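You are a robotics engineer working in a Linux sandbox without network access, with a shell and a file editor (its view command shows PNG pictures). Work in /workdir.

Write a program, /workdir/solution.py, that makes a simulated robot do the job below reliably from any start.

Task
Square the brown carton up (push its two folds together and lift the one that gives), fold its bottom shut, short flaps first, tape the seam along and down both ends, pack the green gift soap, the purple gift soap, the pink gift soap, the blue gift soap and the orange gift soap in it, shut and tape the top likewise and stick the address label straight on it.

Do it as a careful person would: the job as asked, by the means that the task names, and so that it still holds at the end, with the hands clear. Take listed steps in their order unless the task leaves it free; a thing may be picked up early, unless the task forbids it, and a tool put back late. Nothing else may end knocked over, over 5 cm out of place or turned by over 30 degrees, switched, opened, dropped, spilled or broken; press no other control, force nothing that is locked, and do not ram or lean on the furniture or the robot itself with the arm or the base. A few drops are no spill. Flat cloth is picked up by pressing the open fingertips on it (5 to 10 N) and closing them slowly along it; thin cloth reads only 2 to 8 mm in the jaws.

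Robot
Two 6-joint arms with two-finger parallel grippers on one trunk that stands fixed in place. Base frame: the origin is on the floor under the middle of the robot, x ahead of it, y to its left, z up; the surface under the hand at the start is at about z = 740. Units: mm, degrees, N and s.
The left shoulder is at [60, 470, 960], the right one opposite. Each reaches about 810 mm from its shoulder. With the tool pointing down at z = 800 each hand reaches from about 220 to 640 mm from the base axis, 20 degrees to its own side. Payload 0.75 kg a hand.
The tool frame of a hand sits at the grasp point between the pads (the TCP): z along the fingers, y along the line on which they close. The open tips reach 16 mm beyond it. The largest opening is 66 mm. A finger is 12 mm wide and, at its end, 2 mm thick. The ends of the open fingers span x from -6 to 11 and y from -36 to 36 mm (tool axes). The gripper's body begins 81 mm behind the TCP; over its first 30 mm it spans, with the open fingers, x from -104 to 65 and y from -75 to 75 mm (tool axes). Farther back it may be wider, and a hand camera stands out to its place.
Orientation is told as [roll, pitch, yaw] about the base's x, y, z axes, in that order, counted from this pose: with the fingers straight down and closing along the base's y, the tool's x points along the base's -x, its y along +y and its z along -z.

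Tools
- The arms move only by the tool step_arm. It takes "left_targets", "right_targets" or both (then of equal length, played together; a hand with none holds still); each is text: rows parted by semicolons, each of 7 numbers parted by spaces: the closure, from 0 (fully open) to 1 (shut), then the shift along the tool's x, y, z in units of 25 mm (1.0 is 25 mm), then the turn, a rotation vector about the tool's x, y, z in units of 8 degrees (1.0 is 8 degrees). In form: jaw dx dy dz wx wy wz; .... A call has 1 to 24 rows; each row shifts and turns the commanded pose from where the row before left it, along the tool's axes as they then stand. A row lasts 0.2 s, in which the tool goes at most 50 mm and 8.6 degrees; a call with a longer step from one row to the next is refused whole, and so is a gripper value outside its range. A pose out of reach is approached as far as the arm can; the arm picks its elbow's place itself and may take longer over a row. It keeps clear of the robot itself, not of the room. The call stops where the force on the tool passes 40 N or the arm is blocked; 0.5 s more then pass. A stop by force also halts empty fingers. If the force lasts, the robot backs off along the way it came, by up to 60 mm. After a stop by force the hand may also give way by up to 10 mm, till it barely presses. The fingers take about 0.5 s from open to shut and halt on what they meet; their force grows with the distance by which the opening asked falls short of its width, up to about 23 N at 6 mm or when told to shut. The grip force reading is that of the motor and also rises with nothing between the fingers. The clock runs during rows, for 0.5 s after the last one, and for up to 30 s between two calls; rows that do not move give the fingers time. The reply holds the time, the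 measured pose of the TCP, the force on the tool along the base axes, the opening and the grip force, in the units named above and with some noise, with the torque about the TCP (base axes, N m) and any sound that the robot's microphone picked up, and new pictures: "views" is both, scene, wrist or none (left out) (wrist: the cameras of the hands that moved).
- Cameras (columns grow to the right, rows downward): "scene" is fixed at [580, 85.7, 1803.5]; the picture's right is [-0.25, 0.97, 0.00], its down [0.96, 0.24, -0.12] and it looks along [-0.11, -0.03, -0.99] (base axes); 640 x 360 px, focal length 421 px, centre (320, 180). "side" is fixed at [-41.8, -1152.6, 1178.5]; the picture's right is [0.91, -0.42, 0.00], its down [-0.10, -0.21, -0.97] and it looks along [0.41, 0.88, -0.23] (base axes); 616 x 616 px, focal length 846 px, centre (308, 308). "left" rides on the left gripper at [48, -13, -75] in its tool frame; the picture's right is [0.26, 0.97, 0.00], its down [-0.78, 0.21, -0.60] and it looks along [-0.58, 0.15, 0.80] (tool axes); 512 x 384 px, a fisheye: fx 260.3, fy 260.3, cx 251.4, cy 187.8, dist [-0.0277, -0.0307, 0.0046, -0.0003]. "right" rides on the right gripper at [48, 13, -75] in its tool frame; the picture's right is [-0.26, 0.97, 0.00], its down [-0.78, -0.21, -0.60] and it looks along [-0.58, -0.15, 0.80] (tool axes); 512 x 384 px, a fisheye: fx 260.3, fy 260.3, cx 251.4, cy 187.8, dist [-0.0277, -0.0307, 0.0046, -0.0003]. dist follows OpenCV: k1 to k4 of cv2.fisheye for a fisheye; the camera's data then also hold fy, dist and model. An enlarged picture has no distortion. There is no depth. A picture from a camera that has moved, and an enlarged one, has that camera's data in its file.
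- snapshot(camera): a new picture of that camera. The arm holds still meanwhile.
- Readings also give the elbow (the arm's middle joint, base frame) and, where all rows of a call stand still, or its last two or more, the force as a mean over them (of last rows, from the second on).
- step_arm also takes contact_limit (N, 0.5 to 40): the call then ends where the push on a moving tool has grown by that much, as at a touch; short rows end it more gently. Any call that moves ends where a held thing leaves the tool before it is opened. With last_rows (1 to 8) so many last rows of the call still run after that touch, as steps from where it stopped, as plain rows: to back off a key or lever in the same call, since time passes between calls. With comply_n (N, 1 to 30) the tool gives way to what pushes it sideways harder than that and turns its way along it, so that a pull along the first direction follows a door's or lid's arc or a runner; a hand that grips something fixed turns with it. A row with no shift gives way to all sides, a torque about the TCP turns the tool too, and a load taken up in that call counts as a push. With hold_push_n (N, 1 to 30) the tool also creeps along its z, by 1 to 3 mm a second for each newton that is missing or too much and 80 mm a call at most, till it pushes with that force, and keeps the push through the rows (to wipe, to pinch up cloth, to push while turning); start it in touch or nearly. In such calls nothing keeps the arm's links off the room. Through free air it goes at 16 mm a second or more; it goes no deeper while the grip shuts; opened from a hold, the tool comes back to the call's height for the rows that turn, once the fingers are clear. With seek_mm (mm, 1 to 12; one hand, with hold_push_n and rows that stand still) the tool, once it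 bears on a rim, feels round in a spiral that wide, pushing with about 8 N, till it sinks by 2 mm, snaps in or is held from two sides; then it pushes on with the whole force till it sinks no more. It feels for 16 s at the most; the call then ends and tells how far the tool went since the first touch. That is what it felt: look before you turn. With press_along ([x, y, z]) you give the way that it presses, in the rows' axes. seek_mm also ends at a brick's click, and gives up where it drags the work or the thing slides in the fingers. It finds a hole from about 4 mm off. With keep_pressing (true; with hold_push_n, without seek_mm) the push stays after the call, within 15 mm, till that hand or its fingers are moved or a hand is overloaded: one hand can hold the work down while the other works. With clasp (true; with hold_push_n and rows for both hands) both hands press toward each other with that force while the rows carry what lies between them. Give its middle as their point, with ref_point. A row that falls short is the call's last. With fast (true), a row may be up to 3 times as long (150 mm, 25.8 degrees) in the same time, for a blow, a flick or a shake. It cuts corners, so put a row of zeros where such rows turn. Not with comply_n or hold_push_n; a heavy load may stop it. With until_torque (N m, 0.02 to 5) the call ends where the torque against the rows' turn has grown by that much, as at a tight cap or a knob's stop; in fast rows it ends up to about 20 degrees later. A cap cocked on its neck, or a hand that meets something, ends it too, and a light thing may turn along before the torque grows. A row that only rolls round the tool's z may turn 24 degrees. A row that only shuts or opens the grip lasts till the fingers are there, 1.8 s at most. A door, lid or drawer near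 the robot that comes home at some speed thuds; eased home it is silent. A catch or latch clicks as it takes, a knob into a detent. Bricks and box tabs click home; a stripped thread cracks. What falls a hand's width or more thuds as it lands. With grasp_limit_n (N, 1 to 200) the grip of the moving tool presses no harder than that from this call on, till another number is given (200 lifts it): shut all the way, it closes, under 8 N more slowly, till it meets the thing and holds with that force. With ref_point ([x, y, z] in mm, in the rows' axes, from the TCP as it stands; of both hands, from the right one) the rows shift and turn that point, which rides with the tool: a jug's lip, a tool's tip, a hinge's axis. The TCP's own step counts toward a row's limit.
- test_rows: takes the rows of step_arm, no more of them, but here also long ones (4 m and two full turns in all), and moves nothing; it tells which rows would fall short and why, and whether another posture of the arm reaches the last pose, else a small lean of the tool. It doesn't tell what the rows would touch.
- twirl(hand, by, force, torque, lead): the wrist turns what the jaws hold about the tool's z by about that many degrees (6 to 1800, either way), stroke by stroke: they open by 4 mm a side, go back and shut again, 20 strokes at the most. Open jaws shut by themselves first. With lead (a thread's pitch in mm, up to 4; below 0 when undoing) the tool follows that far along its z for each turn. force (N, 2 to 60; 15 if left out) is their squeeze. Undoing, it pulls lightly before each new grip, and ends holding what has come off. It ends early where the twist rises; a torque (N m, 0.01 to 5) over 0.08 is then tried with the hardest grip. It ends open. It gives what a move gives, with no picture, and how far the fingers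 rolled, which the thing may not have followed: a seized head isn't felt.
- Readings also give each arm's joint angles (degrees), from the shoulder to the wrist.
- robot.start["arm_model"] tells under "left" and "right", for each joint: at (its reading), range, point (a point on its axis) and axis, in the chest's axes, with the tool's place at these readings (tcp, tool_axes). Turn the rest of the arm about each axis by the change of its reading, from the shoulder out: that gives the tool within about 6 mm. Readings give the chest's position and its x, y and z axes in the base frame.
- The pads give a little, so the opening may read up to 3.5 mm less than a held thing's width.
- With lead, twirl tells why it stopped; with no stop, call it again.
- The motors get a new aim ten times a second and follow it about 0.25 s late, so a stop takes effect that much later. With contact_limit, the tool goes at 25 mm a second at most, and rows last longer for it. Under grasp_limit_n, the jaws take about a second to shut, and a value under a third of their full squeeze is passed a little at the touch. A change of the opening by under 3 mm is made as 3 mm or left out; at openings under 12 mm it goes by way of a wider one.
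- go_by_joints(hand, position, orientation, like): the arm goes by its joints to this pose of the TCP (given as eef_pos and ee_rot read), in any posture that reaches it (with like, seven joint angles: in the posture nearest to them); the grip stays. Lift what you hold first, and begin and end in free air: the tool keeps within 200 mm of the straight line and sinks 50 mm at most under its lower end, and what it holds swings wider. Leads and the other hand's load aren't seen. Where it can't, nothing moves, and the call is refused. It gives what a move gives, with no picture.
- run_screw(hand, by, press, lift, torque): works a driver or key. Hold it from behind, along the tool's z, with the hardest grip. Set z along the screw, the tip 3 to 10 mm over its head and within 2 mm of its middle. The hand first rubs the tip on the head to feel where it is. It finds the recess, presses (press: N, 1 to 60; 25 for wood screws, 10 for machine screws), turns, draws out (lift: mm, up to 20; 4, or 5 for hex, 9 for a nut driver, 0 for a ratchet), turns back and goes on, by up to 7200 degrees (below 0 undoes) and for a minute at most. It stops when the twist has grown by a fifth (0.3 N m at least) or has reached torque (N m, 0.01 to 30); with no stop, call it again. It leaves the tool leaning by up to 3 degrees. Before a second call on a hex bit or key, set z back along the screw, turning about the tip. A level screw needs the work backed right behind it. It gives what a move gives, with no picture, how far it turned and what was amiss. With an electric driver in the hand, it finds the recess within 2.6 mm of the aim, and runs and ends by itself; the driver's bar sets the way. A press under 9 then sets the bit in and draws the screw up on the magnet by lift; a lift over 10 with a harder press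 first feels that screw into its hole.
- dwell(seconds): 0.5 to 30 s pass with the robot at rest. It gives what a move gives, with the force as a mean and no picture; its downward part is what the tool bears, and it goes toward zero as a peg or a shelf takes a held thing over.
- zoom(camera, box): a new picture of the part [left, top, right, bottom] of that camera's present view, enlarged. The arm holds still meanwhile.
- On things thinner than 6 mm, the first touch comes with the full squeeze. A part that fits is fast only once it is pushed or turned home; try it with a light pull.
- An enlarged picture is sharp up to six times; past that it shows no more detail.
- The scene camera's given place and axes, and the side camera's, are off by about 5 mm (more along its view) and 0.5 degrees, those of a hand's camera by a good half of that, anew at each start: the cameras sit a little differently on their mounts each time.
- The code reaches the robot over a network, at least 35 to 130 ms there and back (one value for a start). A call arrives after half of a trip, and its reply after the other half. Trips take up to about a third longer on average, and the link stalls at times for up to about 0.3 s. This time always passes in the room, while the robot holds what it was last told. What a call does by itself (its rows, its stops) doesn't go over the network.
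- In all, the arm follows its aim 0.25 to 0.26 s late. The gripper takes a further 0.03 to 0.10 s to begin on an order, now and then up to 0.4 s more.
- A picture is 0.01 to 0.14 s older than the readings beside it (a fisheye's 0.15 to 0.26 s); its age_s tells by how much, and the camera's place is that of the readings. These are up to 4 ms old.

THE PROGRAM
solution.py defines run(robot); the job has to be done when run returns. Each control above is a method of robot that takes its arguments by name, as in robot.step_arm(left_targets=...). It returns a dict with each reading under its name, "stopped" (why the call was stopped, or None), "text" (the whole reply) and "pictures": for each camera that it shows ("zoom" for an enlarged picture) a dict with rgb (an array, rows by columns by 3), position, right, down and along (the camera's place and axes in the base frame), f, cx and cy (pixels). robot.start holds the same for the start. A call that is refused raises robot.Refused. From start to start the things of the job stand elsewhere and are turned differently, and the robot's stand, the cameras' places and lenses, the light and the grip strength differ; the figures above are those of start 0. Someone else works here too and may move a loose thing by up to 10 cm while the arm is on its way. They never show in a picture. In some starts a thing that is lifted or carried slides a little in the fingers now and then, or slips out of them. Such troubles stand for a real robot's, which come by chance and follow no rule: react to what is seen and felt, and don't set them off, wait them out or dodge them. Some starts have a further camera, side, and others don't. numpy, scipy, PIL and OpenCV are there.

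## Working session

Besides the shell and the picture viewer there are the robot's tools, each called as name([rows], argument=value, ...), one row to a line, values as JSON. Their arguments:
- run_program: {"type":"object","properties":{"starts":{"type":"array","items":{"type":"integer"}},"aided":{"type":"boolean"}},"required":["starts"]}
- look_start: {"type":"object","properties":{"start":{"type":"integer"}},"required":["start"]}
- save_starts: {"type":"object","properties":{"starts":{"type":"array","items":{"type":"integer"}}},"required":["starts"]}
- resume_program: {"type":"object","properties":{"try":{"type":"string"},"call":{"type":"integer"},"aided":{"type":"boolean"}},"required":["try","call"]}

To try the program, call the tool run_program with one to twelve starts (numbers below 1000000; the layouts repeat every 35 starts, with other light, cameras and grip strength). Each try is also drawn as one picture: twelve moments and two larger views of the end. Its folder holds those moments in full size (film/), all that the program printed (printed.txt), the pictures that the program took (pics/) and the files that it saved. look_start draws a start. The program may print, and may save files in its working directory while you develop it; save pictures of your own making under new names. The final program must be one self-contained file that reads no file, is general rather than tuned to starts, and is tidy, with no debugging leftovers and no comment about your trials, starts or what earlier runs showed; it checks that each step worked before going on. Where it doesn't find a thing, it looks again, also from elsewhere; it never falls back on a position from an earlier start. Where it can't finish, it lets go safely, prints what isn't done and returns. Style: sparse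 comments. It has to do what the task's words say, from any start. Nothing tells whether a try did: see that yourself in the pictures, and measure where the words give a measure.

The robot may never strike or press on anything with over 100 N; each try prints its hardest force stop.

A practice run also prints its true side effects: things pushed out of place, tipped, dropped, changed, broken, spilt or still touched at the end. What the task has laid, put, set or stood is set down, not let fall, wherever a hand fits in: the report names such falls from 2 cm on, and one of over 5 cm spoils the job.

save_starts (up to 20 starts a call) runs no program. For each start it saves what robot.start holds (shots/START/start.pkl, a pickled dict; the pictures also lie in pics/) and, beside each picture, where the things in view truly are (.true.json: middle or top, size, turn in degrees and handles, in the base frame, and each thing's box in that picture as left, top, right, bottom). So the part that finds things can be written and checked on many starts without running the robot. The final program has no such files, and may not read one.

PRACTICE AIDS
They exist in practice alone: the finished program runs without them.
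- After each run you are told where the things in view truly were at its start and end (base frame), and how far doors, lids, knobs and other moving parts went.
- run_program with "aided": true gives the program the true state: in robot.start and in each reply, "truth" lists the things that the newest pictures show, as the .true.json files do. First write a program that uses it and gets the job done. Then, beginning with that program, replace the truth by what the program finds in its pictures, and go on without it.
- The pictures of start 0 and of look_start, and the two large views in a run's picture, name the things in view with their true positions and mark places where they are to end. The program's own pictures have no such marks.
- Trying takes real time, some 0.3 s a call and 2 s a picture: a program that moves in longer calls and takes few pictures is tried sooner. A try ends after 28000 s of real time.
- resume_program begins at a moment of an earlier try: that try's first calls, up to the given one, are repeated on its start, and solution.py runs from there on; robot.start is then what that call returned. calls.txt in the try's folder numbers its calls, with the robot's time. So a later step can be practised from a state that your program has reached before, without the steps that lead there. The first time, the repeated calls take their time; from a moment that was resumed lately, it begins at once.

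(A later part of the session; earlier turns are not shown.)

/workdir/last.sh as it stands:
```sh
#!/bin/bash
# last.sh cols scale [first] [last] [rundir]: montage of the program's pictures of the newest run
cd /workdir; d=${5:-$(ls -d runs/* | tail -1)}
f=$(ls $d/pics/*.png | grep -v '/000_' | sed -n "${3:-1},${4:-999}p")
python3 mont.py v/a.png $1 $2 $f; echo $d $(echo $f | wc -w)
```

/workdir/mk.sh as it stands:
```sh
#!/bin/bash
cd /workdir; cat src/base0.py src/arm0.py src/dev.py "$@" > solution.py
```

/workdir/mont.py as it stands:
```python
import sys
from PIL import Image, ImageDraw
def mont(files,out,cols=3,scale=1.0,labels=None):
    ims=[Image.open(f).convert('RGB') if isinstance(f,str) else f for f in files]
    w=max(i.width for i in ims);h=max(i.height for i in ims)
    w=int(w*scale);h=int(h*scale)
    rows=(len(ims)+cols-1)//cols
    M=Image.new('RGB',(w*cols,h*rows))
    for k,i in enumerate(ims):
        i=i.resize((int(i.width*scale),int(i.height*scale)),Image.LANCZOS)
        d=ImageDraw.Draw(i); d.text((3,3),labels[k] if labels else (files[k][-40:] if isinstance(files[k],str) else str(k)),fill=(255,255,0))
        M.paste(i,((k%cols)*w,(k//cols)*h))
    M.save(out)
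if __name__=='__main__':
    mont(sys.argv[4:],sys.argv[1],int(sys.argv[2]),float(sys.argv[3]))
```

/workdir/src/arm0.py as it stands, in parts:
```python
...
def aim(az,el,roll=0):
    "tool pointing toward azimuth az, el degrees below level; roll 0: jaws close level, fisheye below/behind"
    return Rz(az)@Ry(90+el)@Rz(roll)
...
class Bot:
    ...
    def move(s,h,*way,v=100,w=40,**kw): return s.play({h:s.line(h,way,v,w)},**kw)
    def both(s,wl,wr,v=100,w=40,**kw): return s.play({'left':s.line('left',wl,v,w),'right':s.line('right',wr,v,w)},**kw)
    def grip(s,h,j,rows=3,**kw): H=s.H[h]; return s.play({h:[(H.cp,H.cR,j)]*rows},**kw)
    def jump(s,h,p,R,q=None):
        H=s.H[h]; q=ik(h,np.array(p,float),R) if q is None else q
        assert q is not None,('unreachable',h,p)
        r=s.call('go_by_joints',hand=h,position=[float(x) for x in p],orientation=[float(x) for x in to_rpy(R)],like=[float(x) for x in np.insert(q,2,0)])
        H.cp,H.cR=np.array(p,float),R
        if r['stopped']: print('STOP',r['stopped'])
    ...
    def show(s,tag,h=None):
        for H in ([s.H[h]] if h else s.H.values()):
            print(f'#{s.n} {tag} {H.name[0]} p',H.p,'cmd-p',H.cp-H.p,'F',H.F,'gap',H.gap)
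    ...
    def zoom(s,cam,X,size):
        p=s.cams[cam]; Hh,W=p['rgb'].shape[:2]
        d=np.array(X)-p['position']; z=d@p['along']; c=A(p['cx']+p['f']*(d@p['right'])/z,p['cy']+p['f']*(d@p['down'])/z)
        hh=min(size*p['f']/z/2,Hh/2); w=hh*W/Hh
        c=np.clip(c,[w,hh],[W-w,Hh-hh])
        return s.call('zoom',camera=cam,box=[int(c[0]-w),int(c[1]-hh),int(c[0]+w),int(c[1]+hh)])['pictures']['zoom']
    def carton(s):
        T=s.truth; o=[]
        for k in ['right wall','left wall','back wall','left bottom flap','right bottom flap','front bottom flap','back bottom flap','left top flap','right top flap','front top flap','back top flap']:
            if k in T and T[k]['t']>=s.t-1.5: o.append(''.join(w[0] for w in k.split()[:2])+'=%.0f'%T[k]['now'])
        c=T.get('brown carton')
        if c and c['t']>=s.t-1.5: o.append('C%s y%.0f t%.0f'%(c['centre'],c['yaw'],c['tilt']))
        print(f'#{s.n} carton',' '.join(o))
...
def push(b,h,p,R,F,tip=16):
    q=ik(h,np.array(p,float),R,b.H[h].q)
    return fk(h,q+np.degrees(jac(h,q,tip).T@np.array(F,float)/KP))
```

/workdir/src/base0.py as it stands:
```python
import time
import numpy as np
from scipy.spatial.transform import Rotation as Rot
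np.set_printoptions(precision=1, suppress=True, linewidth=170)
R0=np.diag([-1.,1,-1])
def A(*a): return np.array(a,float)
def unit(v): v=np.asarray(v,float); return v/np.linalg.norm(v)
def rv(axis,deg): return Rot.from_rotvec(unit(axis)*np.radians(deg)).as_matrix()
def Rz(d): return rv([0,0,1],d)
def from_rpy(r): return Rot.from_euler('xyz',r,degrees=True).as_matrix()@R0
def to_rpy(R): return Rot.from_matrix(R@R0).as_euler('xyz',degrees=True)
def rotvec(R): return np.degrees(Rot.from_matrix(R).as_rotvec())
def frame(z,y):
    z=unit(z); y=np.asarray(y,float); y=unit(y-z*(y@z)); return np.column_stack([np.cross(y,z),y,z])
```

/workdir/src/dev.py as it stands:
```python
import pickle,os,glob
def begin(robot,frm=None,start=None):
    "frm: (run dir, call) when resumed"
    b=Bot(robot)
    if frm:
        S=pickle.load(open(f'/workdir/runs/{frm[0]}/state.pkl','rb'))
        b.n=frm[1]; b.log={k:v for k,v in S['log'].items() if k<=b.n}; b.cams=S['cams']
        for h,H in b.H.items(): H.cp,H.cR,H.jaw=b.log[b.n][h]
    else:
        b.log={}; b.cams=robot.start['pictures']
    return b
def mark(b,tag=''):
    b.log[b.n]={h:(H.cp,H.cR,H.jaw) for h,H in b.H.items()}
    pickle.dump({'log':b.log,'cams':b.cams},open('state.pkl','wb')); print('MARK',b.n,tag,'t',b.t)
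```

resume_program(try="006_start3", call=24, aided=true)

```text
start 3: the program ran to its end; ended at 22 s after 7 calls; force stops 0; side effects: parcel is still touched; parcel left is still touched; picture: runs/011_start3/film.png
truly, at the start (base frame, mm): brown carton middle [445.0, 65.0, 742.0], turned -90.0 degrees; green gift soap middle [340.0, 258.0, 764.0], turned -5.0 degrees; brown carton inside top [405.0, 65.0, 818.0], turned -90.0 degrees; purple gift soap middle [449.0, 242.0, 764.0], turned -13.0 degrees; pink gift soap middle [353.0, 342.0, 764.0], turned -11.0 degrees; blue gift soap middle [461.0, 326.0, 764.0], turned -3.0 degrees; orange gift soap middle [420.0, 418.0, 764.0], turned -6.0 degrees; address label middle [362.0, -396.0, 824.0], turned -90.0 degrees; brown carton back bottom flap middle [361.0, -85.0, 751.0], turned to 0.0 degrees (shut 90.0, open 0.0); brown carton front bottom flap middle [361.0, 65.0, 742.0], turned to 0.0 degrees (shut 90.0, open 0.0); brown carton back wall middle [445.0, -85.0, 751.0], turned to 178.0 degrees (shut 90.0, open 0.0); brown carton right bottom flap middle [365.0, -120.0, 744.0], turned to -0.0 degrees (shut 90.0, open 0.0); brown carton left bottom flap middle [365.0, 100.0, 748.0], turned to 0.0 degrees (shut 90.0, open 0.0); brown carton left wall middle [445.0, 100.0, 748.0], turned to 2.0 degrees (shut 90.0, open 0.0); soap board middle [407.0, 334.0, 744.0], turned -9.0 degrees; brown carton back top flap middle [529.0, -85.0, 751.0], turned to 0.0 degrees (shut 90.0, open 0.0)
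truly, at the end (base frame, mm): brown carton middle [439.0, 60.0, 742.0], turned -90.0 degrees; green gift soap middle [340.0, 258.0, 764.0], turned -5.0 degrees; brown carton inside top [399.0, 60.0, 818.0], turned -90.0 degrees; purple gift soap middle [449.0, 242.0, 764.0], turned -13.0 degrees; pink gift soap middle [353.0, 342.0, 764.0], turned -11.0 degrees; blue gift soap middle [461.0, 326.0, 764.0], turned -3.0 degrees; orange gift soap middle [420.0, 418.0, 764.0], turned -6.0 degrees; address label middle [362.0, -396.0, 824.0], turned -90.0 degrees; brown carton right bottom flap middle [358.0, -125.0, 744.0], turned to -0.0 degrees (shut 90.0, open 0.0); brown carton left wall middle [439.0, 95.0, 748.0], turned to 2.0 degrees (shut 90.0, open 0.0); brown carton left bottom flap middle [359.0, 95.0, 748.0], turned to 0.0 degrees (shut 90.0, open 0.0); brown carton back bottom flap middle [354.0, -90.0, 751.0], turned to 0.0 degrees (shut 90.0, open 0.0); brown carton back wall middle [438.0, -90.0, 751.0], turned to 178.0 degrees (shut 90.0, open 0.0); red tape gun middle [452.0, -270.0, 778.0], turned 0.0 degrees; brown carton left top flap middle [519.0, 94.0, 748.0], turned to 0.0 degrees (shut 90.0, open 0.0); brown carton front bottom flap middle [355.0, 60.0, 742.0], turned to 0.0 degrees (shut 90.0, open 0.0)
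truly, parts that move: brown carton back bottom flap turns from 90 (shut) to 0 (open) degrees: 0 at the start, 0 to 0 on the way, 0 at the end; brown carton front bottom flap turns from 90 (shut) to 0 (open) degrees: 0 at the start, 0 to 0 on the way, 0 at the end; brown carton back wall turns from 90 (shut) to 0 (open) degrees: 178 at the start, 178 to 178 on the way, 178 at the end; brown carton right bottom flap turns from 90 (shut) to 0 (open) degrees: -0 at the start, -0 to -0 on the way, -0 at the end; brown carton left bottom flap turns from 90 (shut) to 0 (open) degrees: 0 at the start, 0 to 0 on the way, 0 at the end; brown carton left wall turns from 90 (shut) to 0 (open) degrees: 2 at the start, 2 to 2 on the way, 2 at the end; brown carton back top flap turns from 90 (shut) to 0 (open) degrees: 0 at the start, 0 to 0 on the way, 0 at the end; brown carton right wall turns from 90 (shut) to 0 (open) degrees: 2 at the start, 2 to 2 on the way, 2 at the end
#25 p l p [424.5 182.2 759.3] cmd-p [-3.1 -8.2 -0.8] F [-8.7  8.5  5.7] gap 0.0
#25 p r p [ 420.1 -210.7  769.3] cmd-p [-6.7 11.4 -1.1] F [-1.9 -7.9 10. ] gap 0.0
#26 p l p [425.5 181.7 759.3] cmd-p [ -7.8 -15.7   0.7] F [-5.7 10.   5.9] gap 0.0
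#26 p r p [ 420.6 -210.7  769.6] cmd-p [-12.   19.1  -0.2] F [ -1.7 -11.4   9.2] gap 0.0
#27 p l p [425.4 181.9 758.7] cmd-p [-11.6 -23.8   2.8] F [-8.7 16.5  6. ] gap 0.0
#27 p r p [ 420.9 -210.3  770. ] cmd-p [-17.2  26.3   0.6] F [ -1.6 -13.1  12.1] gap 0.0
#29 carton rw=2 lw=2 bw=178 lb=0 rb=-0 fb=0 bb=0 lt=0 C[446.0, 66.0, 742.0] y-92 t0
#29 press l p [425.4 181.9 758.7] cmd-p [-11.6 -23.8   2.8] F [-8.7 16.5  6. ] gap 0.0
#29 press r p [ 420.9 -210.3  770. ] cmd-p [-17.2  26.3   0.6] F [ -1.6 -13.1  12.1] gap 0.0
#31 carton rw=2 lw=2 bw=178 lb=0 rb=-0 bb=0 lt=0 C[439.0, 60.0, 742.0] y-90 t0
#31 12 l p [422.8 174.8 759.6] cmd-p [ -9.  -16.7   1.9] F [-6.  12.   5.1] gap 0.0
#31 12 r p [ 403.1 -188.5  786.6] cmd-p [ 5.2  3.3 11.2] F [ 0.7 -0.1 -7.3] gap 0.0
MARK 31  t 21.6
```

```bash
cd /workdir; ./last.sh 3 0.6 2
```

```text
runs/011_start3 3
```

View /workdir/v/a.png

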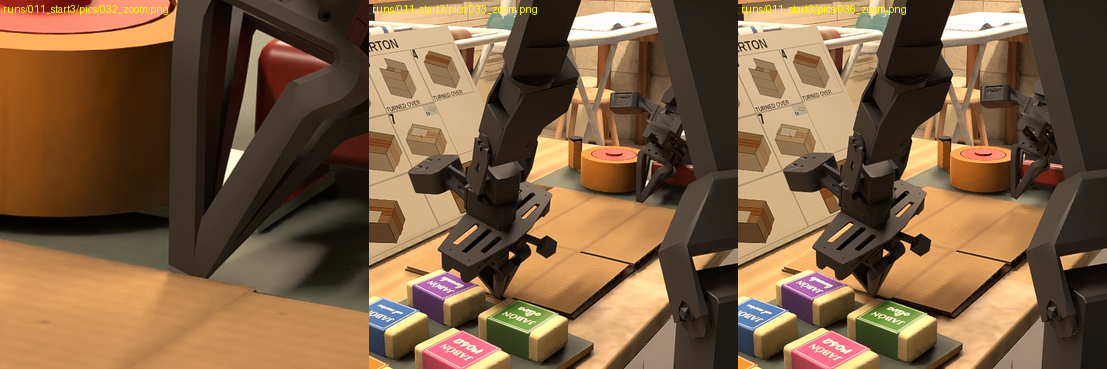

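```bash
cd /workdir; cat > rect.py <<'E'
import pickle,numpy as np,cv2,sys
from PIL import Image
from mont import mont
def proj(p,X):
    d=X-p['position']; z=d@p['along']
    return p['cx']+p['f']*(d@p['right'])/z,p['cy']+p['f']*(d@p['down'])/z
def top(p,z=745,x0=180,x1=860,y0=-620,y1=620,s=0.38):
    xs=np.arange(x1,x0,-1/s); ys=np.arange(y1,y0,-1/s)
    X,Y=np.meshgrid(xs,ys,indexing='ij'); u,v=proj(p,np.dstack([X,Y,np.full_like(X,z)]))
    im=cv2.remap(p['rgb'],(u-.5).astype('f4'),(v-.5).astype('f4'),cv2.INTER_LINEAR)
    for x in range(200,x1,100): im[int((x1-x)*s),::4]=255
    for y in range(-600,y1,100): im[::4,int((y1-y)*s)]=255 if y else (255,0,0)
    return im
if __name__=='__main__':
    ids=range(35)
    mont([Image.fromarray(top(pickle.load(open(f'shots/{i}/start.pkl','rb'))['pictures']['scene'])) for i in ids[:20]],'v/a.png',4,1,[str(i) for i in ids[:20]])
    mont([Image.fromarray(top(pickle.load(open(f'shots/{i}/start.pkl','rb'))['pictures']['scene'])) for i in ids[20:]],'v/b.png',4,1,[str(i) for i in ids[20:]])
E
python3 rect.py
```

```text
(no output)
```

View /workdir/v/a.png

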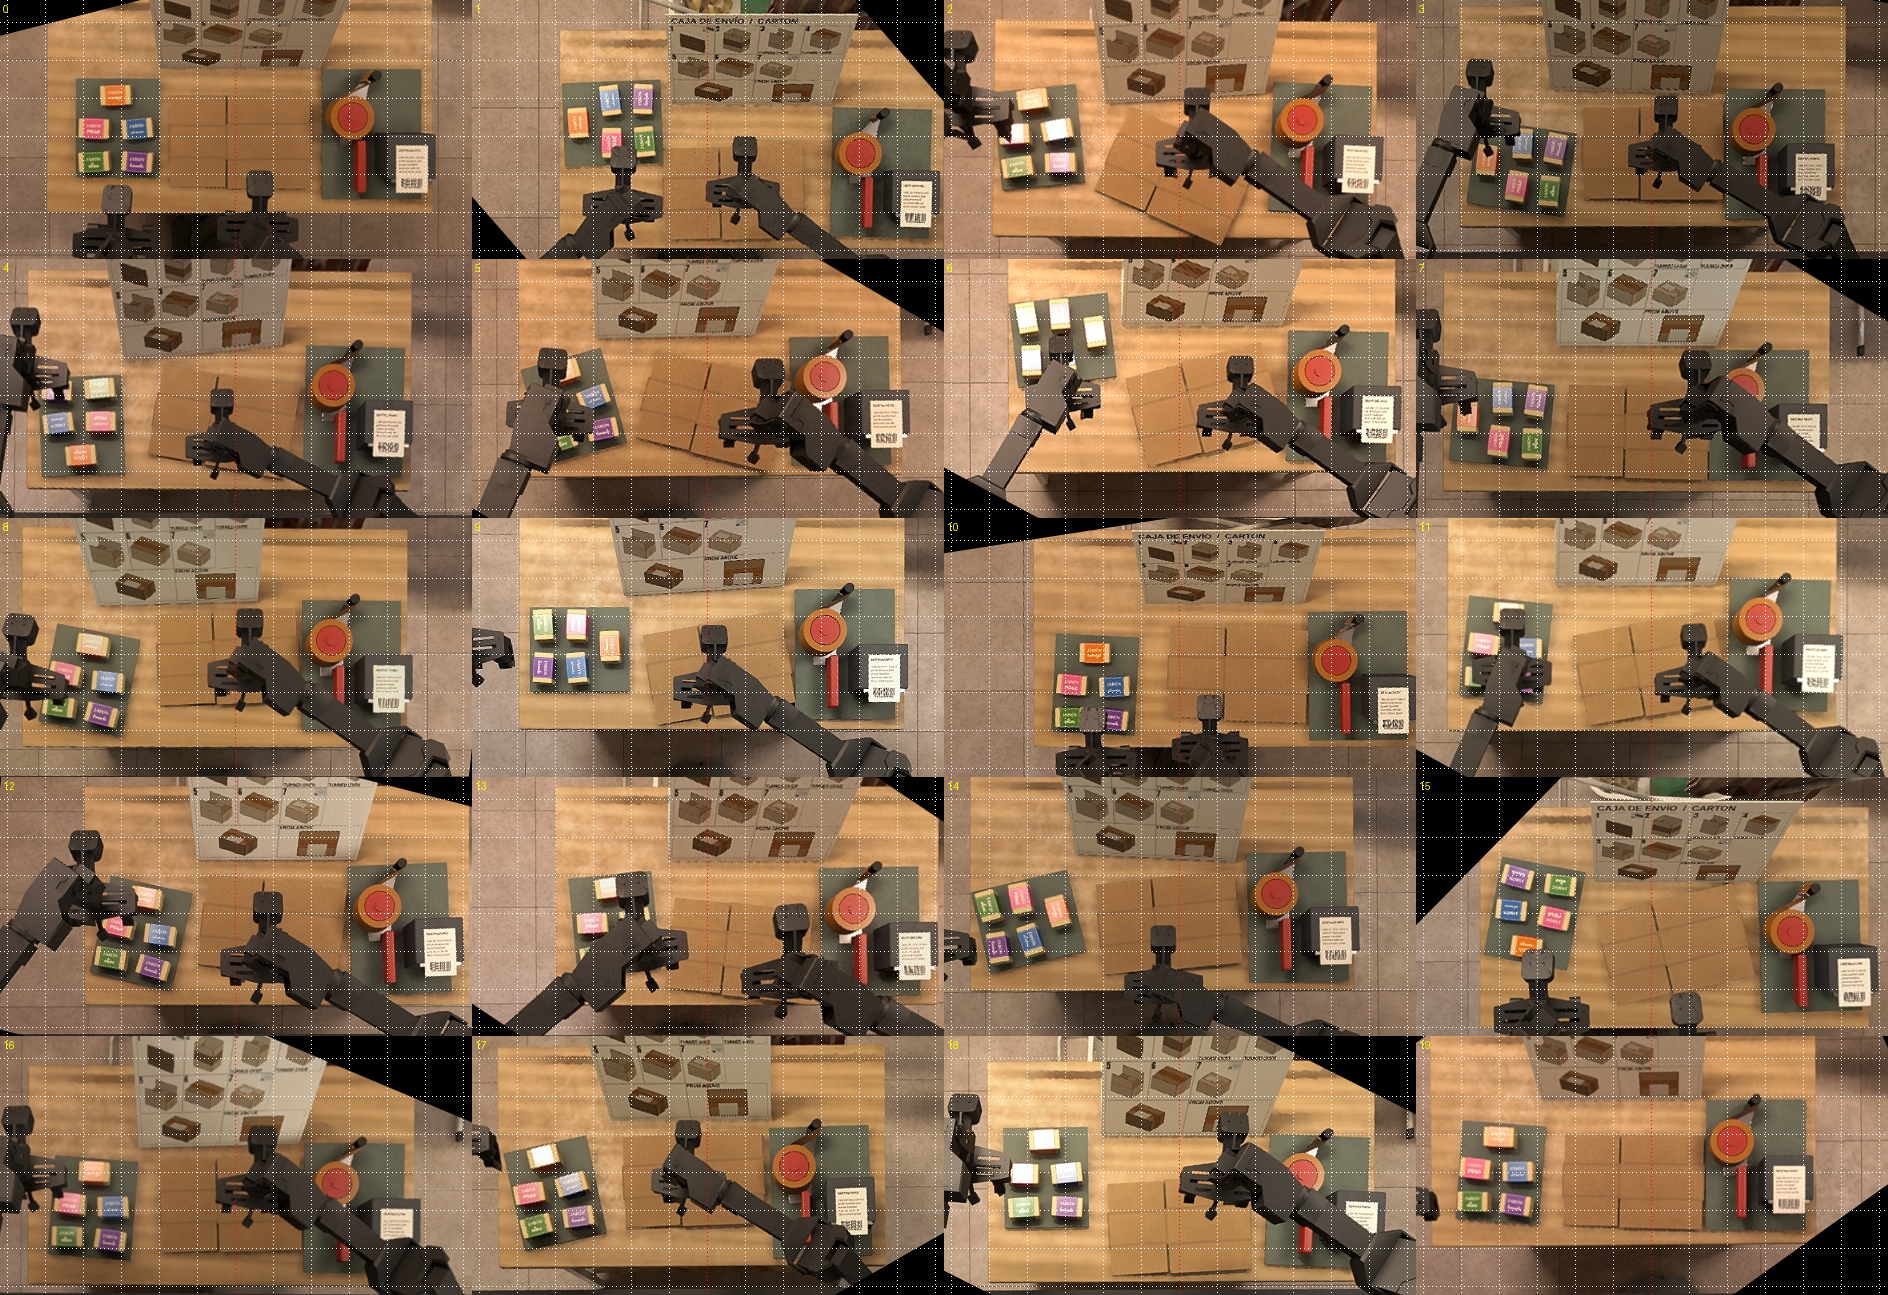

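View /workdir/v/b.png

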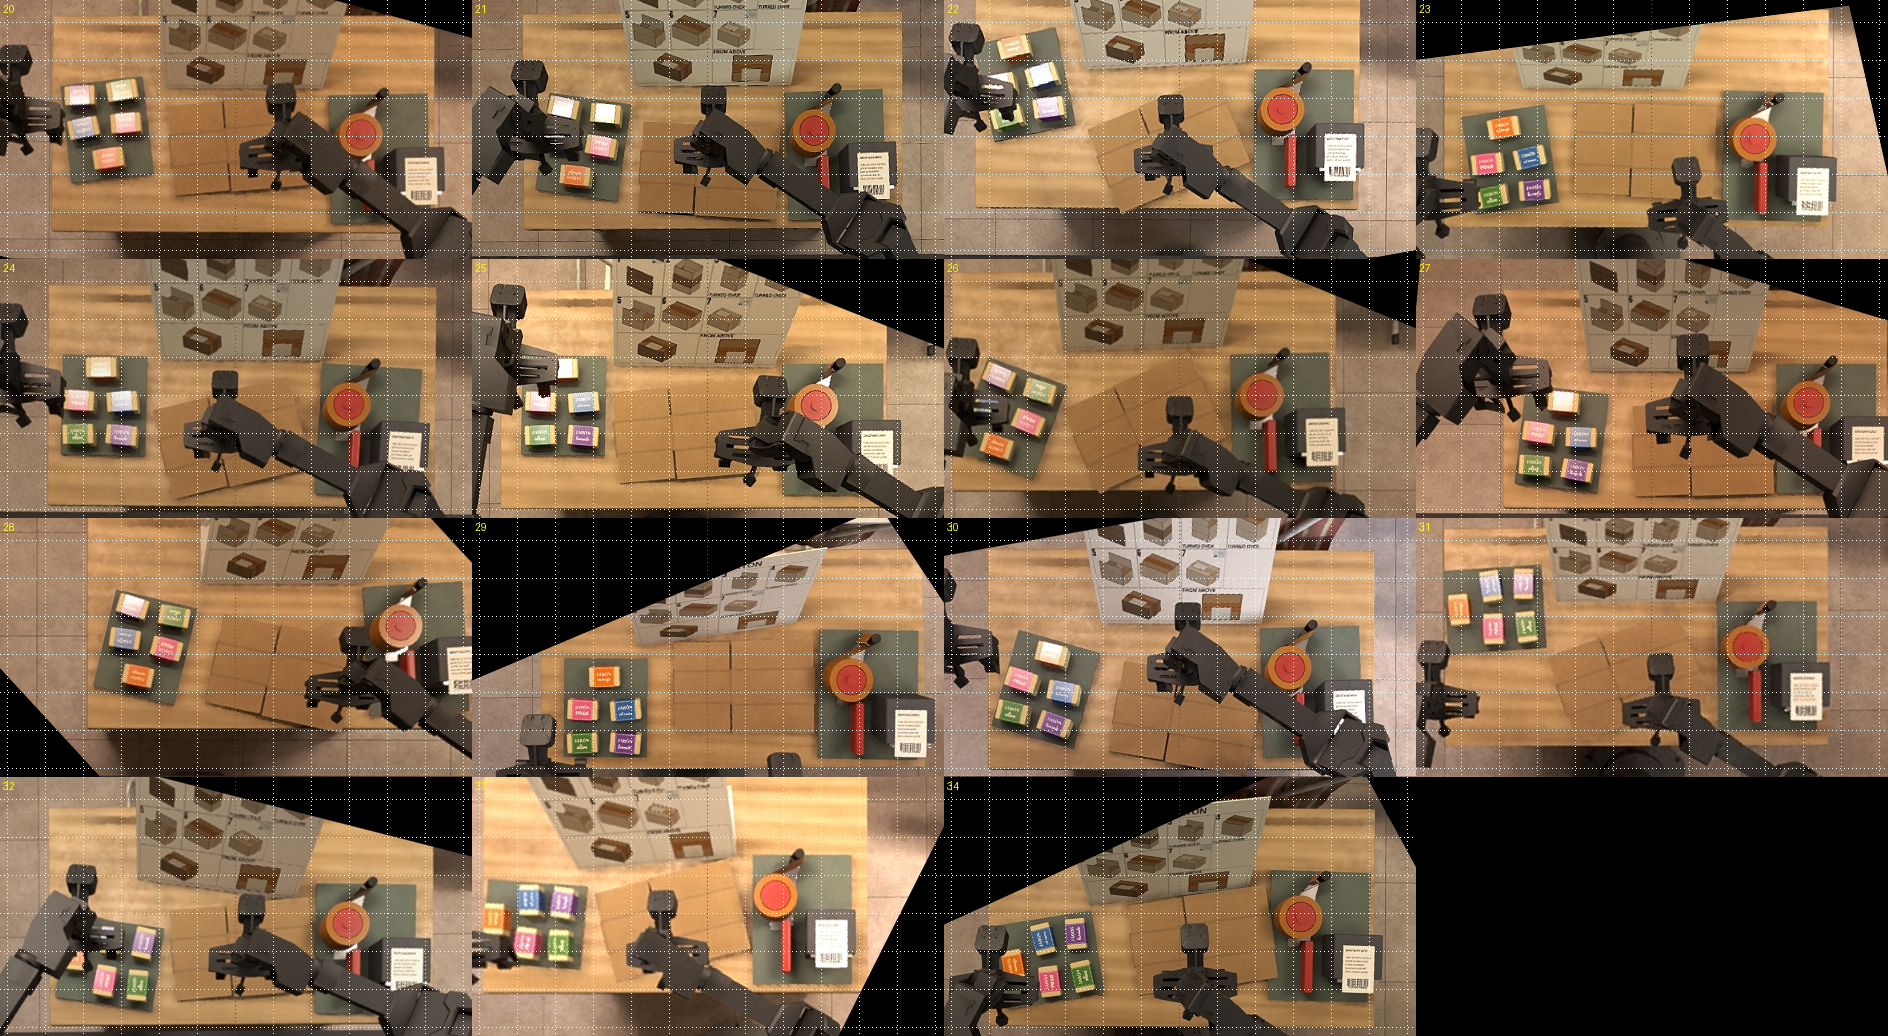

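```bash
cd /workdir; cat >> src/arm0.py <<'E'
def hold(b,h,p,R,F=(0,0,0),n=3,tol=1.5,mask=(1,1,1),v=60,g=0.8):
    H=b.H[h]; p=np.array(p,float); b.move(h,push(b,h,p,R,F),v=v)
    for i in range(n):
        e=(p-H.p)*mask
        if np.linalg.norm(e)<tol: break
        b.move(h,(H.cp+g*e,),v=v)
E
cat > src/e2.py <<'E'
def run(robot):
    b=begin(robot)
    C=A(420,65,740)
    def look(tag):
        b.zoom('side',C+[0,-50,90],480); b.carton(); b.show(tag)
    RL=frame(aim(-45,70)[:,2],[0,1,0]); RR=frame(aim(70,60)[:,2],[0,1,0])
    b.jump('right',A(440,-30,900),RR); b.jump('left',A(390,200,900),RL)
    b.grip('right',1);b.grip('left',1)
    hold(b,'right',[440,-17,790],RR)
    hold(b,'right',[440,-17,766],RR,[0,0,-5],n=0); b.show('on','right')
    hold(b,'right',[400,0,764],RR,[-2,1,-5],n=4,mask=(1,1,0),v=30); look('drag')
    b.move('right',(b.R.p+[0,0,80],))
    c=A(*b.truth['brown carton']['centre']); print(c)
    pl=c+[-25,110+10+4,0]; pr=c+[-25,-260-10-10,0]
    for z in (800,775,763):
        pl[2]=pr[2]=z
        hold(b,'left',pl,RL); hold(b,'right',pr,RR)
    for k in range(3):
        b.both([(b.L.cp-[0,0,3],)],[(b.R.cp-[0,0,3],)],v=30); b.show('down')
    b.zoom('side',b.R.p,100); look('down'); mark(b)
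E
./mk.sh src/e2.py
```

```text
(no output)
```

run_program(starts=[3], aided=true)

```text
start 3: the program ran to its end; ended at 40 s after 32 calls; force stops 0; side effects: tape gun is still touched; picture: runs/012_start3/film.png
truly, at the start (base frame, mm): brown carton middle [445.0, 65.0, 742.0], turned -90.0 degrees; green gift soap middle [340.0, 258.0, 764.0], turned -5.0 degrees; brown carton inside top [405.0, 65.0, 818.0], turned -90.0 degrees; purple gift soap middle [449.0, 242.0, 764.0], turned -13.0 degrees; pink gift soap middle [353.0, 342.0, 764.0], turned -11.0 degrees; blue gift soap middle [461.0, 326.0, 764.0], turned -3.0 degrees; orange gift soap middle [420.0, 418.0, 764.0], turned -6.0 degrees; address label middle [362.0, -396.0, 824.0], turned -90.0 degrees; brown carton back bottom flap middle [361.0, -85.0, 751.0], turned to 0.0 degrees (shut 90.0, open 0.0); brown carton front bottom flap middle [361.0, 65.0, 742.0], turned to 0.0 degrees (shut 90.0, open 0.0); brown carton back wall middle [445.0, -85.0, 751.0], turned to 178.0 degrees (shut 90.0, open 0.0); brown carton right bottom flap middle [365.0, -120.0, 744.0], turned to -0.0 degrees (shut 90.0, open 0.0); brown carton left bottom flap middle [365.0, 100.0, 748.0], turned to 0.0 degrees (shut 90.0, open 0.0); brown carton left wall middle [445.0, 100.0, 748.0], turned to 2.0 degrees (shut 90.0, open 0.0); soap board middle [407.0, 334.0, 744.0], turned -9.0 degrees; brown carton back top flap middle [529.0, -85.0, 751.0], turned to 0.0 degrees (shut 90.0, open 0.0)
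truly, at the end (base frame, mm): brown carton middle [383.0, 82.0, 742.0], turned -91.0 degrees; green gift soap middle [340.0, 258.0, 764.0], turned -6.0 degrees; brown carton inside top [344.0, 83.0, 818.0], turned -91.0 degrees; purple gift soap middle [449.0, 242.0, 764.0], turned -13.0 degrees; pink gift soap middle [353.0, 342.0, 764.0], turned -11.0 degrees; blue gift soap middle [461.0, 326.0, 764.0], turned -4.0 degrees; orange gift soap middle [420.0, 418.0, 764.0], turned -7.0 degrees; address label middle [362.0, -396.0, 824.0], turned -90.0 degrees; brown carton left wall middle [384.0, 117.0, 748.0], turned to 2.0 degrees (shut 90.0, open 0.0); brown carton right wall middle [378.0, -103.0, 744.0], turned to 2.0 degrees (shut 90.0, open 0.0); brown carton left bottom flap middle [304.0, 119.0, 748.0], turned to 0.0 degrees (shut 90.0, open 0.0); brown carton right bottom flap middle [298.0, -101.0, 744.0], turned to -0.0 degrees (shut 90.0, open 0.0); brown carton back wall middle [379.0, -68.0, 751.0], turned to 178.0 degrees (shut 90.0, open 0.0); brown carton front bottom flap middle [299.0, 84.0, 742.0], turned to 0.1 degrees (shut 90.0, open 0.0); brown carton back bottom flap middle [295.0, -65.0, 751.0], turned to 0.0 degrees (shut 90.0, open 0.0); brown carton left top flap middle [464.0, 115.0, 748.0], turned to 0.2 degrees (shut 90.0, open 0.0)
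truly, parts that move: brown carton back bottom flap turns from 90 (shut) to 0 (open) degrees: 0 at the start, 0 to 0 on the way, 0 at the end; brown carton front bottom flap turns from 90 (shut) to 0 (open) degrees: 0 at the start, 0 to 0.1 on the way, 0.1 at the end; brown carton back wall turns from 90 (shut) to 0 (open) degrees: 178 at the start, 178 to 178 on the way, 178 at the end; brown carton right bottom flap turns from 90 (shut) to 0 (open) degrees: -0 at the start, -0 to -0 on the way, -0 at the end; brown carton left bottom flap turns from 90 (shut) to 0 (open) degrees: 0 at the start, 0 to 0 on the way, 0 at the end; brown carton left wall turns from 90 (shut) to 0 (open) degrees: 2 at the start, 2 to 2 on the way, 2 at the end; brown carton back top flap turns from 90 (shut) to 0 (open) degrees: 0 at the start, 0 to 0 on the way, 0 at the end; brown carton front top flap turns from 90 (shut) to 0 (open) degrees: 0 at the start, 0 to 0 on the way, 0 at the end
#8 on r p [440.1 -16.9 774.1] cmd-p [ -4.6  -5.7 -18.4] F [-2.3 -3.9 21.9] gap 0.0
#12 carton lw=2 bw=178 lb=0 rb=-0 fb=0 bb=0 ft=0 bt=0 C[410.0, 85.0, 742.0] y-92 t0
#12 drag l p [388.8 200.4 897.5] cmd-p [ 1.2 -0.4  2.5] F [ 0.6 -1.3  5. ] gap 0.0
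#12 drag r p [400.5   0.8 774. ] cmd-p [-38.9   8.3 -20.5] F [12.7  2.9 17.1] gap 0.0
[383.  82. 742.]
#28 down l p [356.9 207.1 760.7] cmd-p [ 4.7 -3.2  3.5] F [-5.5  4.6  5.2] gap 0.0
#28 down r p [ 357.4 -198.2  761. ] cmd-p [ 0.6  0.2 -1. ] F [-6.  -4.4 16.8] gap 0.0
#29 down l p [357.8 205.6 758.8] cmd-p [ 3.8 -1.7  2.4] F [-3.8  2.2  7.4] gap 0.0
#29 down r p [ 358.6 -198.3  761.4] cmd-p [-0.6  0.3 -4.4] F [-8.9 -7.5 26.8] gap 0.0
#30 down l p [357.7 204.3 756.9] cmd-p [ 3.9 -0.4  1.3] F [-5.9  3.1 12.8] gap 0.0
#30 down r p [ 361.  -198.1  762.2] cmd-p [-3.   0.1 -8.2] F [-13.9 -10.7  34.1] gap 0.0
#32 carton lw=2 bw=178 lb=0 rb=-0 fb=0 bb=0 lt=0 C[383.0, 82.0, 742.0] y-91 t0
#32 down l p [357.7 204.3 756.9] cmd-p [ 3.9 -0.4  1.3] F [-5.9  3.1 12.8] gap 0.0
#32 down r p [ 361.  -198.1  762.2] cmd-p [-3.   0.1 -8.2] F [-13.9 -10.7  34.1] gap 0.0
MARK 32  t 40.1
```

```bash
cd /workdir; ./last.sh 3 0.6 
```

```text
runs/012_start3 3
```

View /workdir/v/a.png

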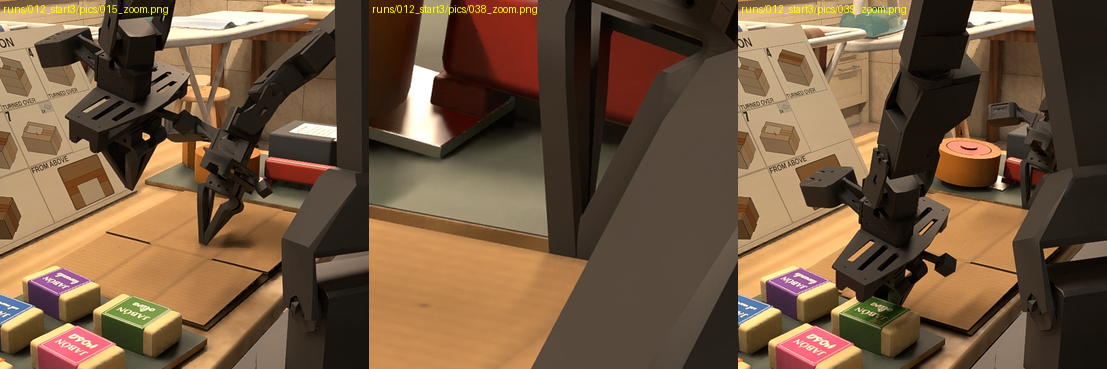

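```bash
cd /workdir; cat > src/e2.py <<'E'
def run(robot):
    b=begin(robot)
    C=A(420,65,740)
    def look(tag):
        b.zoom('side',C+[0,-50,90],480); b.carton(); b.show(tag)
    RL=frame(aim(-45,70)[:,2],[0,1,0]); RR=frame(aim(70,60)[:,2],[0,1,0])
    b.jump('right',A(440,-30,900),RR); b.jump('left',A(390,230,900),RL)
    b.grip('right',1);b.grip('left',1)
    hold(b,'right',[440,-17,790],RR)
    hold(b,'right',[440,-17,773],RR,[0,0,-4],n=0); b.show('on','right')
    hold(b,'right',[420,0,773],RR,[-1,1,-4],n=4,mask=(1,1,0),v=30)
    b.move('right',(b.R.cp+[0,0,30],),(b.R.p+[0,0,80],None,0)); look('drag')
    c=A(*b.truth['brown carton']['centre']); print(c)
    RR=frame(aim(80,62)[:,2],[0,1,0])
    pl=c+[-25,110+10+4,0]; tr=c+[-25,-260-14,0]
    off=RR@A(0,-33,16)
    for z in (790,765,750):
        pl[2]=z+13; tr[2]=z
        hold(b,'left',pl,RL); hold(b,'right',tr-off,RR)
    b.show('low')
    pl[2]=757; tr[2]=745
    pl[1]-=8; tr[1]+=10
    for f in (1,3,5):
        b.both([push(b,'left',pl,RL,[0,-f,-1])],[push(b,'right',tr-off,RR,[0,f,-1])],v=20); b.show('p')
    b.zoom('side',tr,140); look('press'); mark(b)
    p0=b.R.p.copy()
    def arc(t): return push(b,'right',p0+A(0,150*(np.cos(np.radians(2))-np.cos(np.radians(t))),150*(np.sin(np.radians(t))-np.sin(np.radians(2)))),RR,[0,max(5-t/10,1),1])
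    t0=2
    for t1 in (12,30,50):
        b.move('right',*[arc(t) for t in np.linspace(t0,t1,5)[1:]],v=30); t0=t1
        look(t1); mark(b)
        if b.truth['left wall']['now']<4: return
E
./mk.sh src/e2.py
```

```text
(no output)
```

run_program(starts=[3], aided=true)

```text
start 3: the program ran to its end; ended at 51 s after 43 calls; force stops 0; side effects: parcel right is still touched; parcel left is still touched; picture: runs/013_start3/film.png
truly, at the start (base frame, mm): brown carton middle [445.0, 65.0, 742.0], turned -90.0 degrees; green gift soap middle [340.0, 258.0, 764.0], turned -5.0 degrees; brown carton inside top [405.0, 65.0, 818.0], turned -90.0 degrees; purple gift soap middle [449.0, 242.0, 764.0], turned -13.0 degrees; pink gift soap middle [353.0, 342.0, 764.0], turned -11.0 degrees; blue gift soap middle [461.0, 326.0, 764.0], turned -3.0 degrees; orange gift soap middle [420.0, 418.0, 764.0], turned -6.0 degrees; address label middle [362.0, -396.0, 824.0], turned -90.0 degrees; brown carton back bottom flap middle [361.0, -85.0, 751.0], turned to 0.0 degrees (shut 90.0, open 0.0); brown carton front bottom flap middle [361.0, 65.0, 742.0], turned to 0.0 degrees (shut 90.0, open 0.0); brown carton back wall middle [445.0, -85.0, 751.0], turned to 178.0 degrees (shut 90.0, open 0.0); brown carton right bottom flap middle [365.0, -120.0, 744.0], turned to -0.0 degrees (shut 90.0, open 0.0); brown carton left bottom flap middle [365.0, 100.0, 748.0], turned to 0.0 degrees (shut 90.0, open 0.0); brown carton left wall middle [445.0, 100.0, 748.0], turned to 2.0 degrees (shut 90.0, open 0.0); soap board middle [407.0, 334.0, 744.0], turned -9.0 degrees; brown carton back top flap middle [529.0, -85.0, 751.0], turned to 0.0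 degrees (shut 90.0, open 0.0)
truly, at the end (base frame, mm): brown carton middle [410.0, 72.0, 746.0], turned -95.0 degrees; green gift soap middle [340.0, 258.0, 764.0], turned -5.0 degrees; brown carton inside top [370.0, 79.0, 823.0], turned -95.0 degrees; purple gift soap middle [449.0, 242.0, 764.0], turned -12.0 degrees; pink gift soap middle [353.0, 342.0, 764.0], turned -10.0 degrees; blue gift soap middle [461.0, 326.0, 764.0], turned -3.0 degrees; orange gift soap middle [420.0, 418.0, 764.0], turned -6.0 degrees; address label middle [362.0, -396.0, 824.0], turned -90.0 degrees; brown carton right wall middle [393.0, -112.0, 756.0], turned to 2.0 degrees (shut 90.0, open 0.0); brown carton right bottom flap middle [313.0, -104.0, 756.0], turned to -0.0 degrees (shut 90.0, open 0.0); brown carton left wall middle [413.0, 108.0, 751.0], turned to 2.0 degrees (shut 90.0, open 0.0); brown carton left bottom flap middle [333.0, 115.0, 751.0], turned to 0.0 degrees (shut 90.0, open 0.0); brown carton back wall middle [396.0, -76.0, 761.0], turned to 178.0 degrees (shut 90.0, open 0.0); brown carton back bottom flap middle [313.0, -69.0, 761.0], turned to 0.0 degrees (shut 90.0, open 0.0); brown carton front bottom flap middle [326.0, 80.0, 746.0], turned to 0.0 degrees (shut 90.0, open 0.0); brown carton back top flap middle [480.0, -84.0, 761.0], turned to 0.0 degrees (shut 90.0, open 0.0)
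truly, parts that move: brown carton back bottom flap turns from 90 (shut) to 0 (open) degrees: 0 at the start, 0 to 0 on the way, 0 at the end; brown carton front bottom flap turns from 90 (shut) to 0 (open) degrees: 0 at the start, 0 to 0 on the way, 0 at the end; brown carton back wall turns from 90 (shut) to 0 (open) degrees: 178 at the start, 178 to 178 on the way, 178 at the end; brown carton right bottom flap turns from 90 (shut) to 0 (open) degrees: -0 at the start, -0 to -0 on the way, -0 at the end; brown carton left bottom flap turns from 90 (shut) to 0 (open) degrees: 0 at the start, 0 to 0 on the way, 0 at the end; brown carton left wall turns from 90 (shut) to 0 (open) degrees: 2 at the start, 2 to 2 on the way, 2 at the end; brown carton back top flap turns from 90 (shut) to 0 (open) degrees: 0 at the start, 0 to 0 on the way, 0 at the end; brown carton front top flap turns from 90 (shut) to 0 (open) degrees: 0 at the start, 0 to 0 on the way, 0 at the end
#8 on r p [439.1 -18.2 774.3] cmd-p [-2.6 -3.2 -9.6] F [ 0.3 -0.9 18. ] gap 0.0
#15 carton lw=2 bw=178 lb=0 fb=0 bb=0 lt=0 ft=0 bt=0 C[411.0, 74.0, 742.0] y-94 t0
#15 drag l p [389.6 231.4 897.8] cmd-p [ 0.4 -1.4  2.2] F [ 1.5 -1.1  5.1] gap 0.0
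#15 drag r p [417.6  -8.5 826.8] cmd-p [ 5.8  6.6 27.6] F [ 1.4  2.2 -7.4] gap 65.8
[411.  74. 742.]
#36 low l p [384.6 198.8 760.7] cmd-p [ 5.6 -5.3 11. ] F [-3.2  3.  -3.3] gap 0.0
#36 low r p [ 383.  -177.8  780.6] cmd-p [ 0.8 -0.4 -2.6] F [-2.1 -1.8 11.7] gap 64.9
#37 p l p [382.  194.6 756.7] cmd-p [ 1.8 -7.3 -0. ] F [-7.5 10.9 19.6] gap 0.0
#37 p r p [ 381.3 -171.1  775.3] cmd-p [-0.6  5.6 -1.4] F [-8.2 -8.3 12.6] gap 65.6
#38 p l p [382.5 194.1 756.7] cmd-p [ -1.4 -13.5   1.4] F [-9.1 13.6 23.8] gap 0.0
#38 p r p [ 381.6 -171.   775.4] cmd-p [-5.  12.1  0. ] F [ -8.3 -12.7  16. ] gap 66.0
#39 p l p [383.3 191.5 756.8] cmd-p [ -5.  -17.6   2.8] F [-6.2 13.5 16.9] gap 0.0
#39 p r p [ 381.8 -170.6  775.7] cmd-p [-9.3 18.3  1.3] F [ -7.1 -14.4  14.5] gap 66.0
#41 carton lw=2 bw=178 lb=0 rb=-0 fb=0 bb=0 lt=0 bt=0 C[411.0, 73.0, 742.0] y-94 t0
#41 press l p [383.3 191.5 756.8] cmd-p [ -5.  -17.6   2.8] F [-6.2 13.5 16.9] gap 0.0
#41 press r p [ 381.8 -170.6  775.7] cmd-p [-9.3 18.3  1.3] F [ -7.1 -14.4  14.5] gap 66.0
MARK 41  t 48.3
#43 carton lw=2 bw=178 lb=0 rb=-0 fb=0 bb=0 lt=0 bt=0 C[410.0, 72.0, 746.0] y-95 t2
#43 12 l p [383.2 191.1 756.8] cmd-p [ -4.9 -17.2   2.8] F [-7.5 15.6 16.7] gap 0.0
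#43 12 r p [ 371.9 -165.1  789.6] cmd-p [ 3.  11.3 16.4] F [ 5.9  0.4 -8.4] gap 66.0
MARK 43  t 50.8
```

```bash
cd /workdir; ./last.sh 3 0.6 
```

```text
runs/013_start3 4
```

View /workdir/v/a.png

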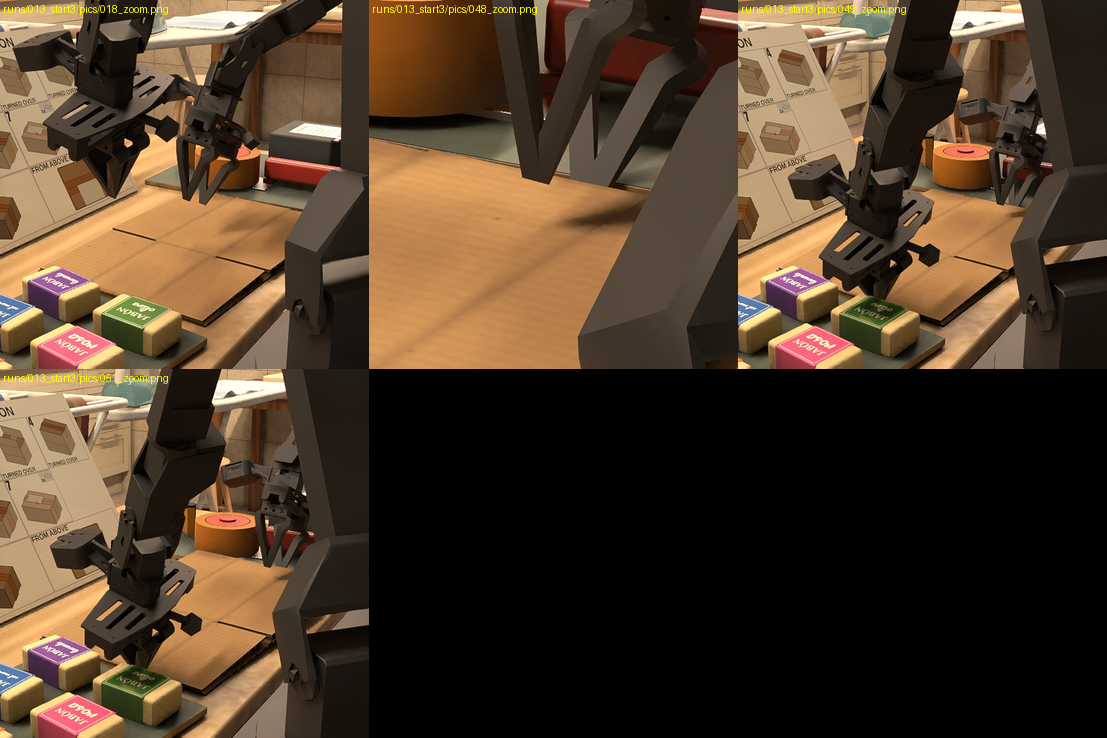

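```bash
cd /workdir; cat > src/e2.py <<'E'
def run(robot):
    b=begin(robot,('013_start3',43))
    C=A(420,65,740)
    def look(tag):
        b.zoom('side',C+[0,-50,90],480); b.carton(); b.show(tag)
    pl,RL,pr,RR=b.L.p.copy(),b.L.R.copy(),b.R.p.copy(),b.R.R.copy()
    u=unit([0.09,1,-0.03]); pl[2]+=2
    for f in (7,10,13,16,20):
        b.both([push(b,'left',pl,RL,-f*u)],[push(b,'right',pr,RR,f*u+[0,0,2],tip=16)],v=15); look(f); mark(b)
        if b.truth['left wall']['now']>20: return
E
./mk.sh src/e2.py
```

```text
(no output)
```

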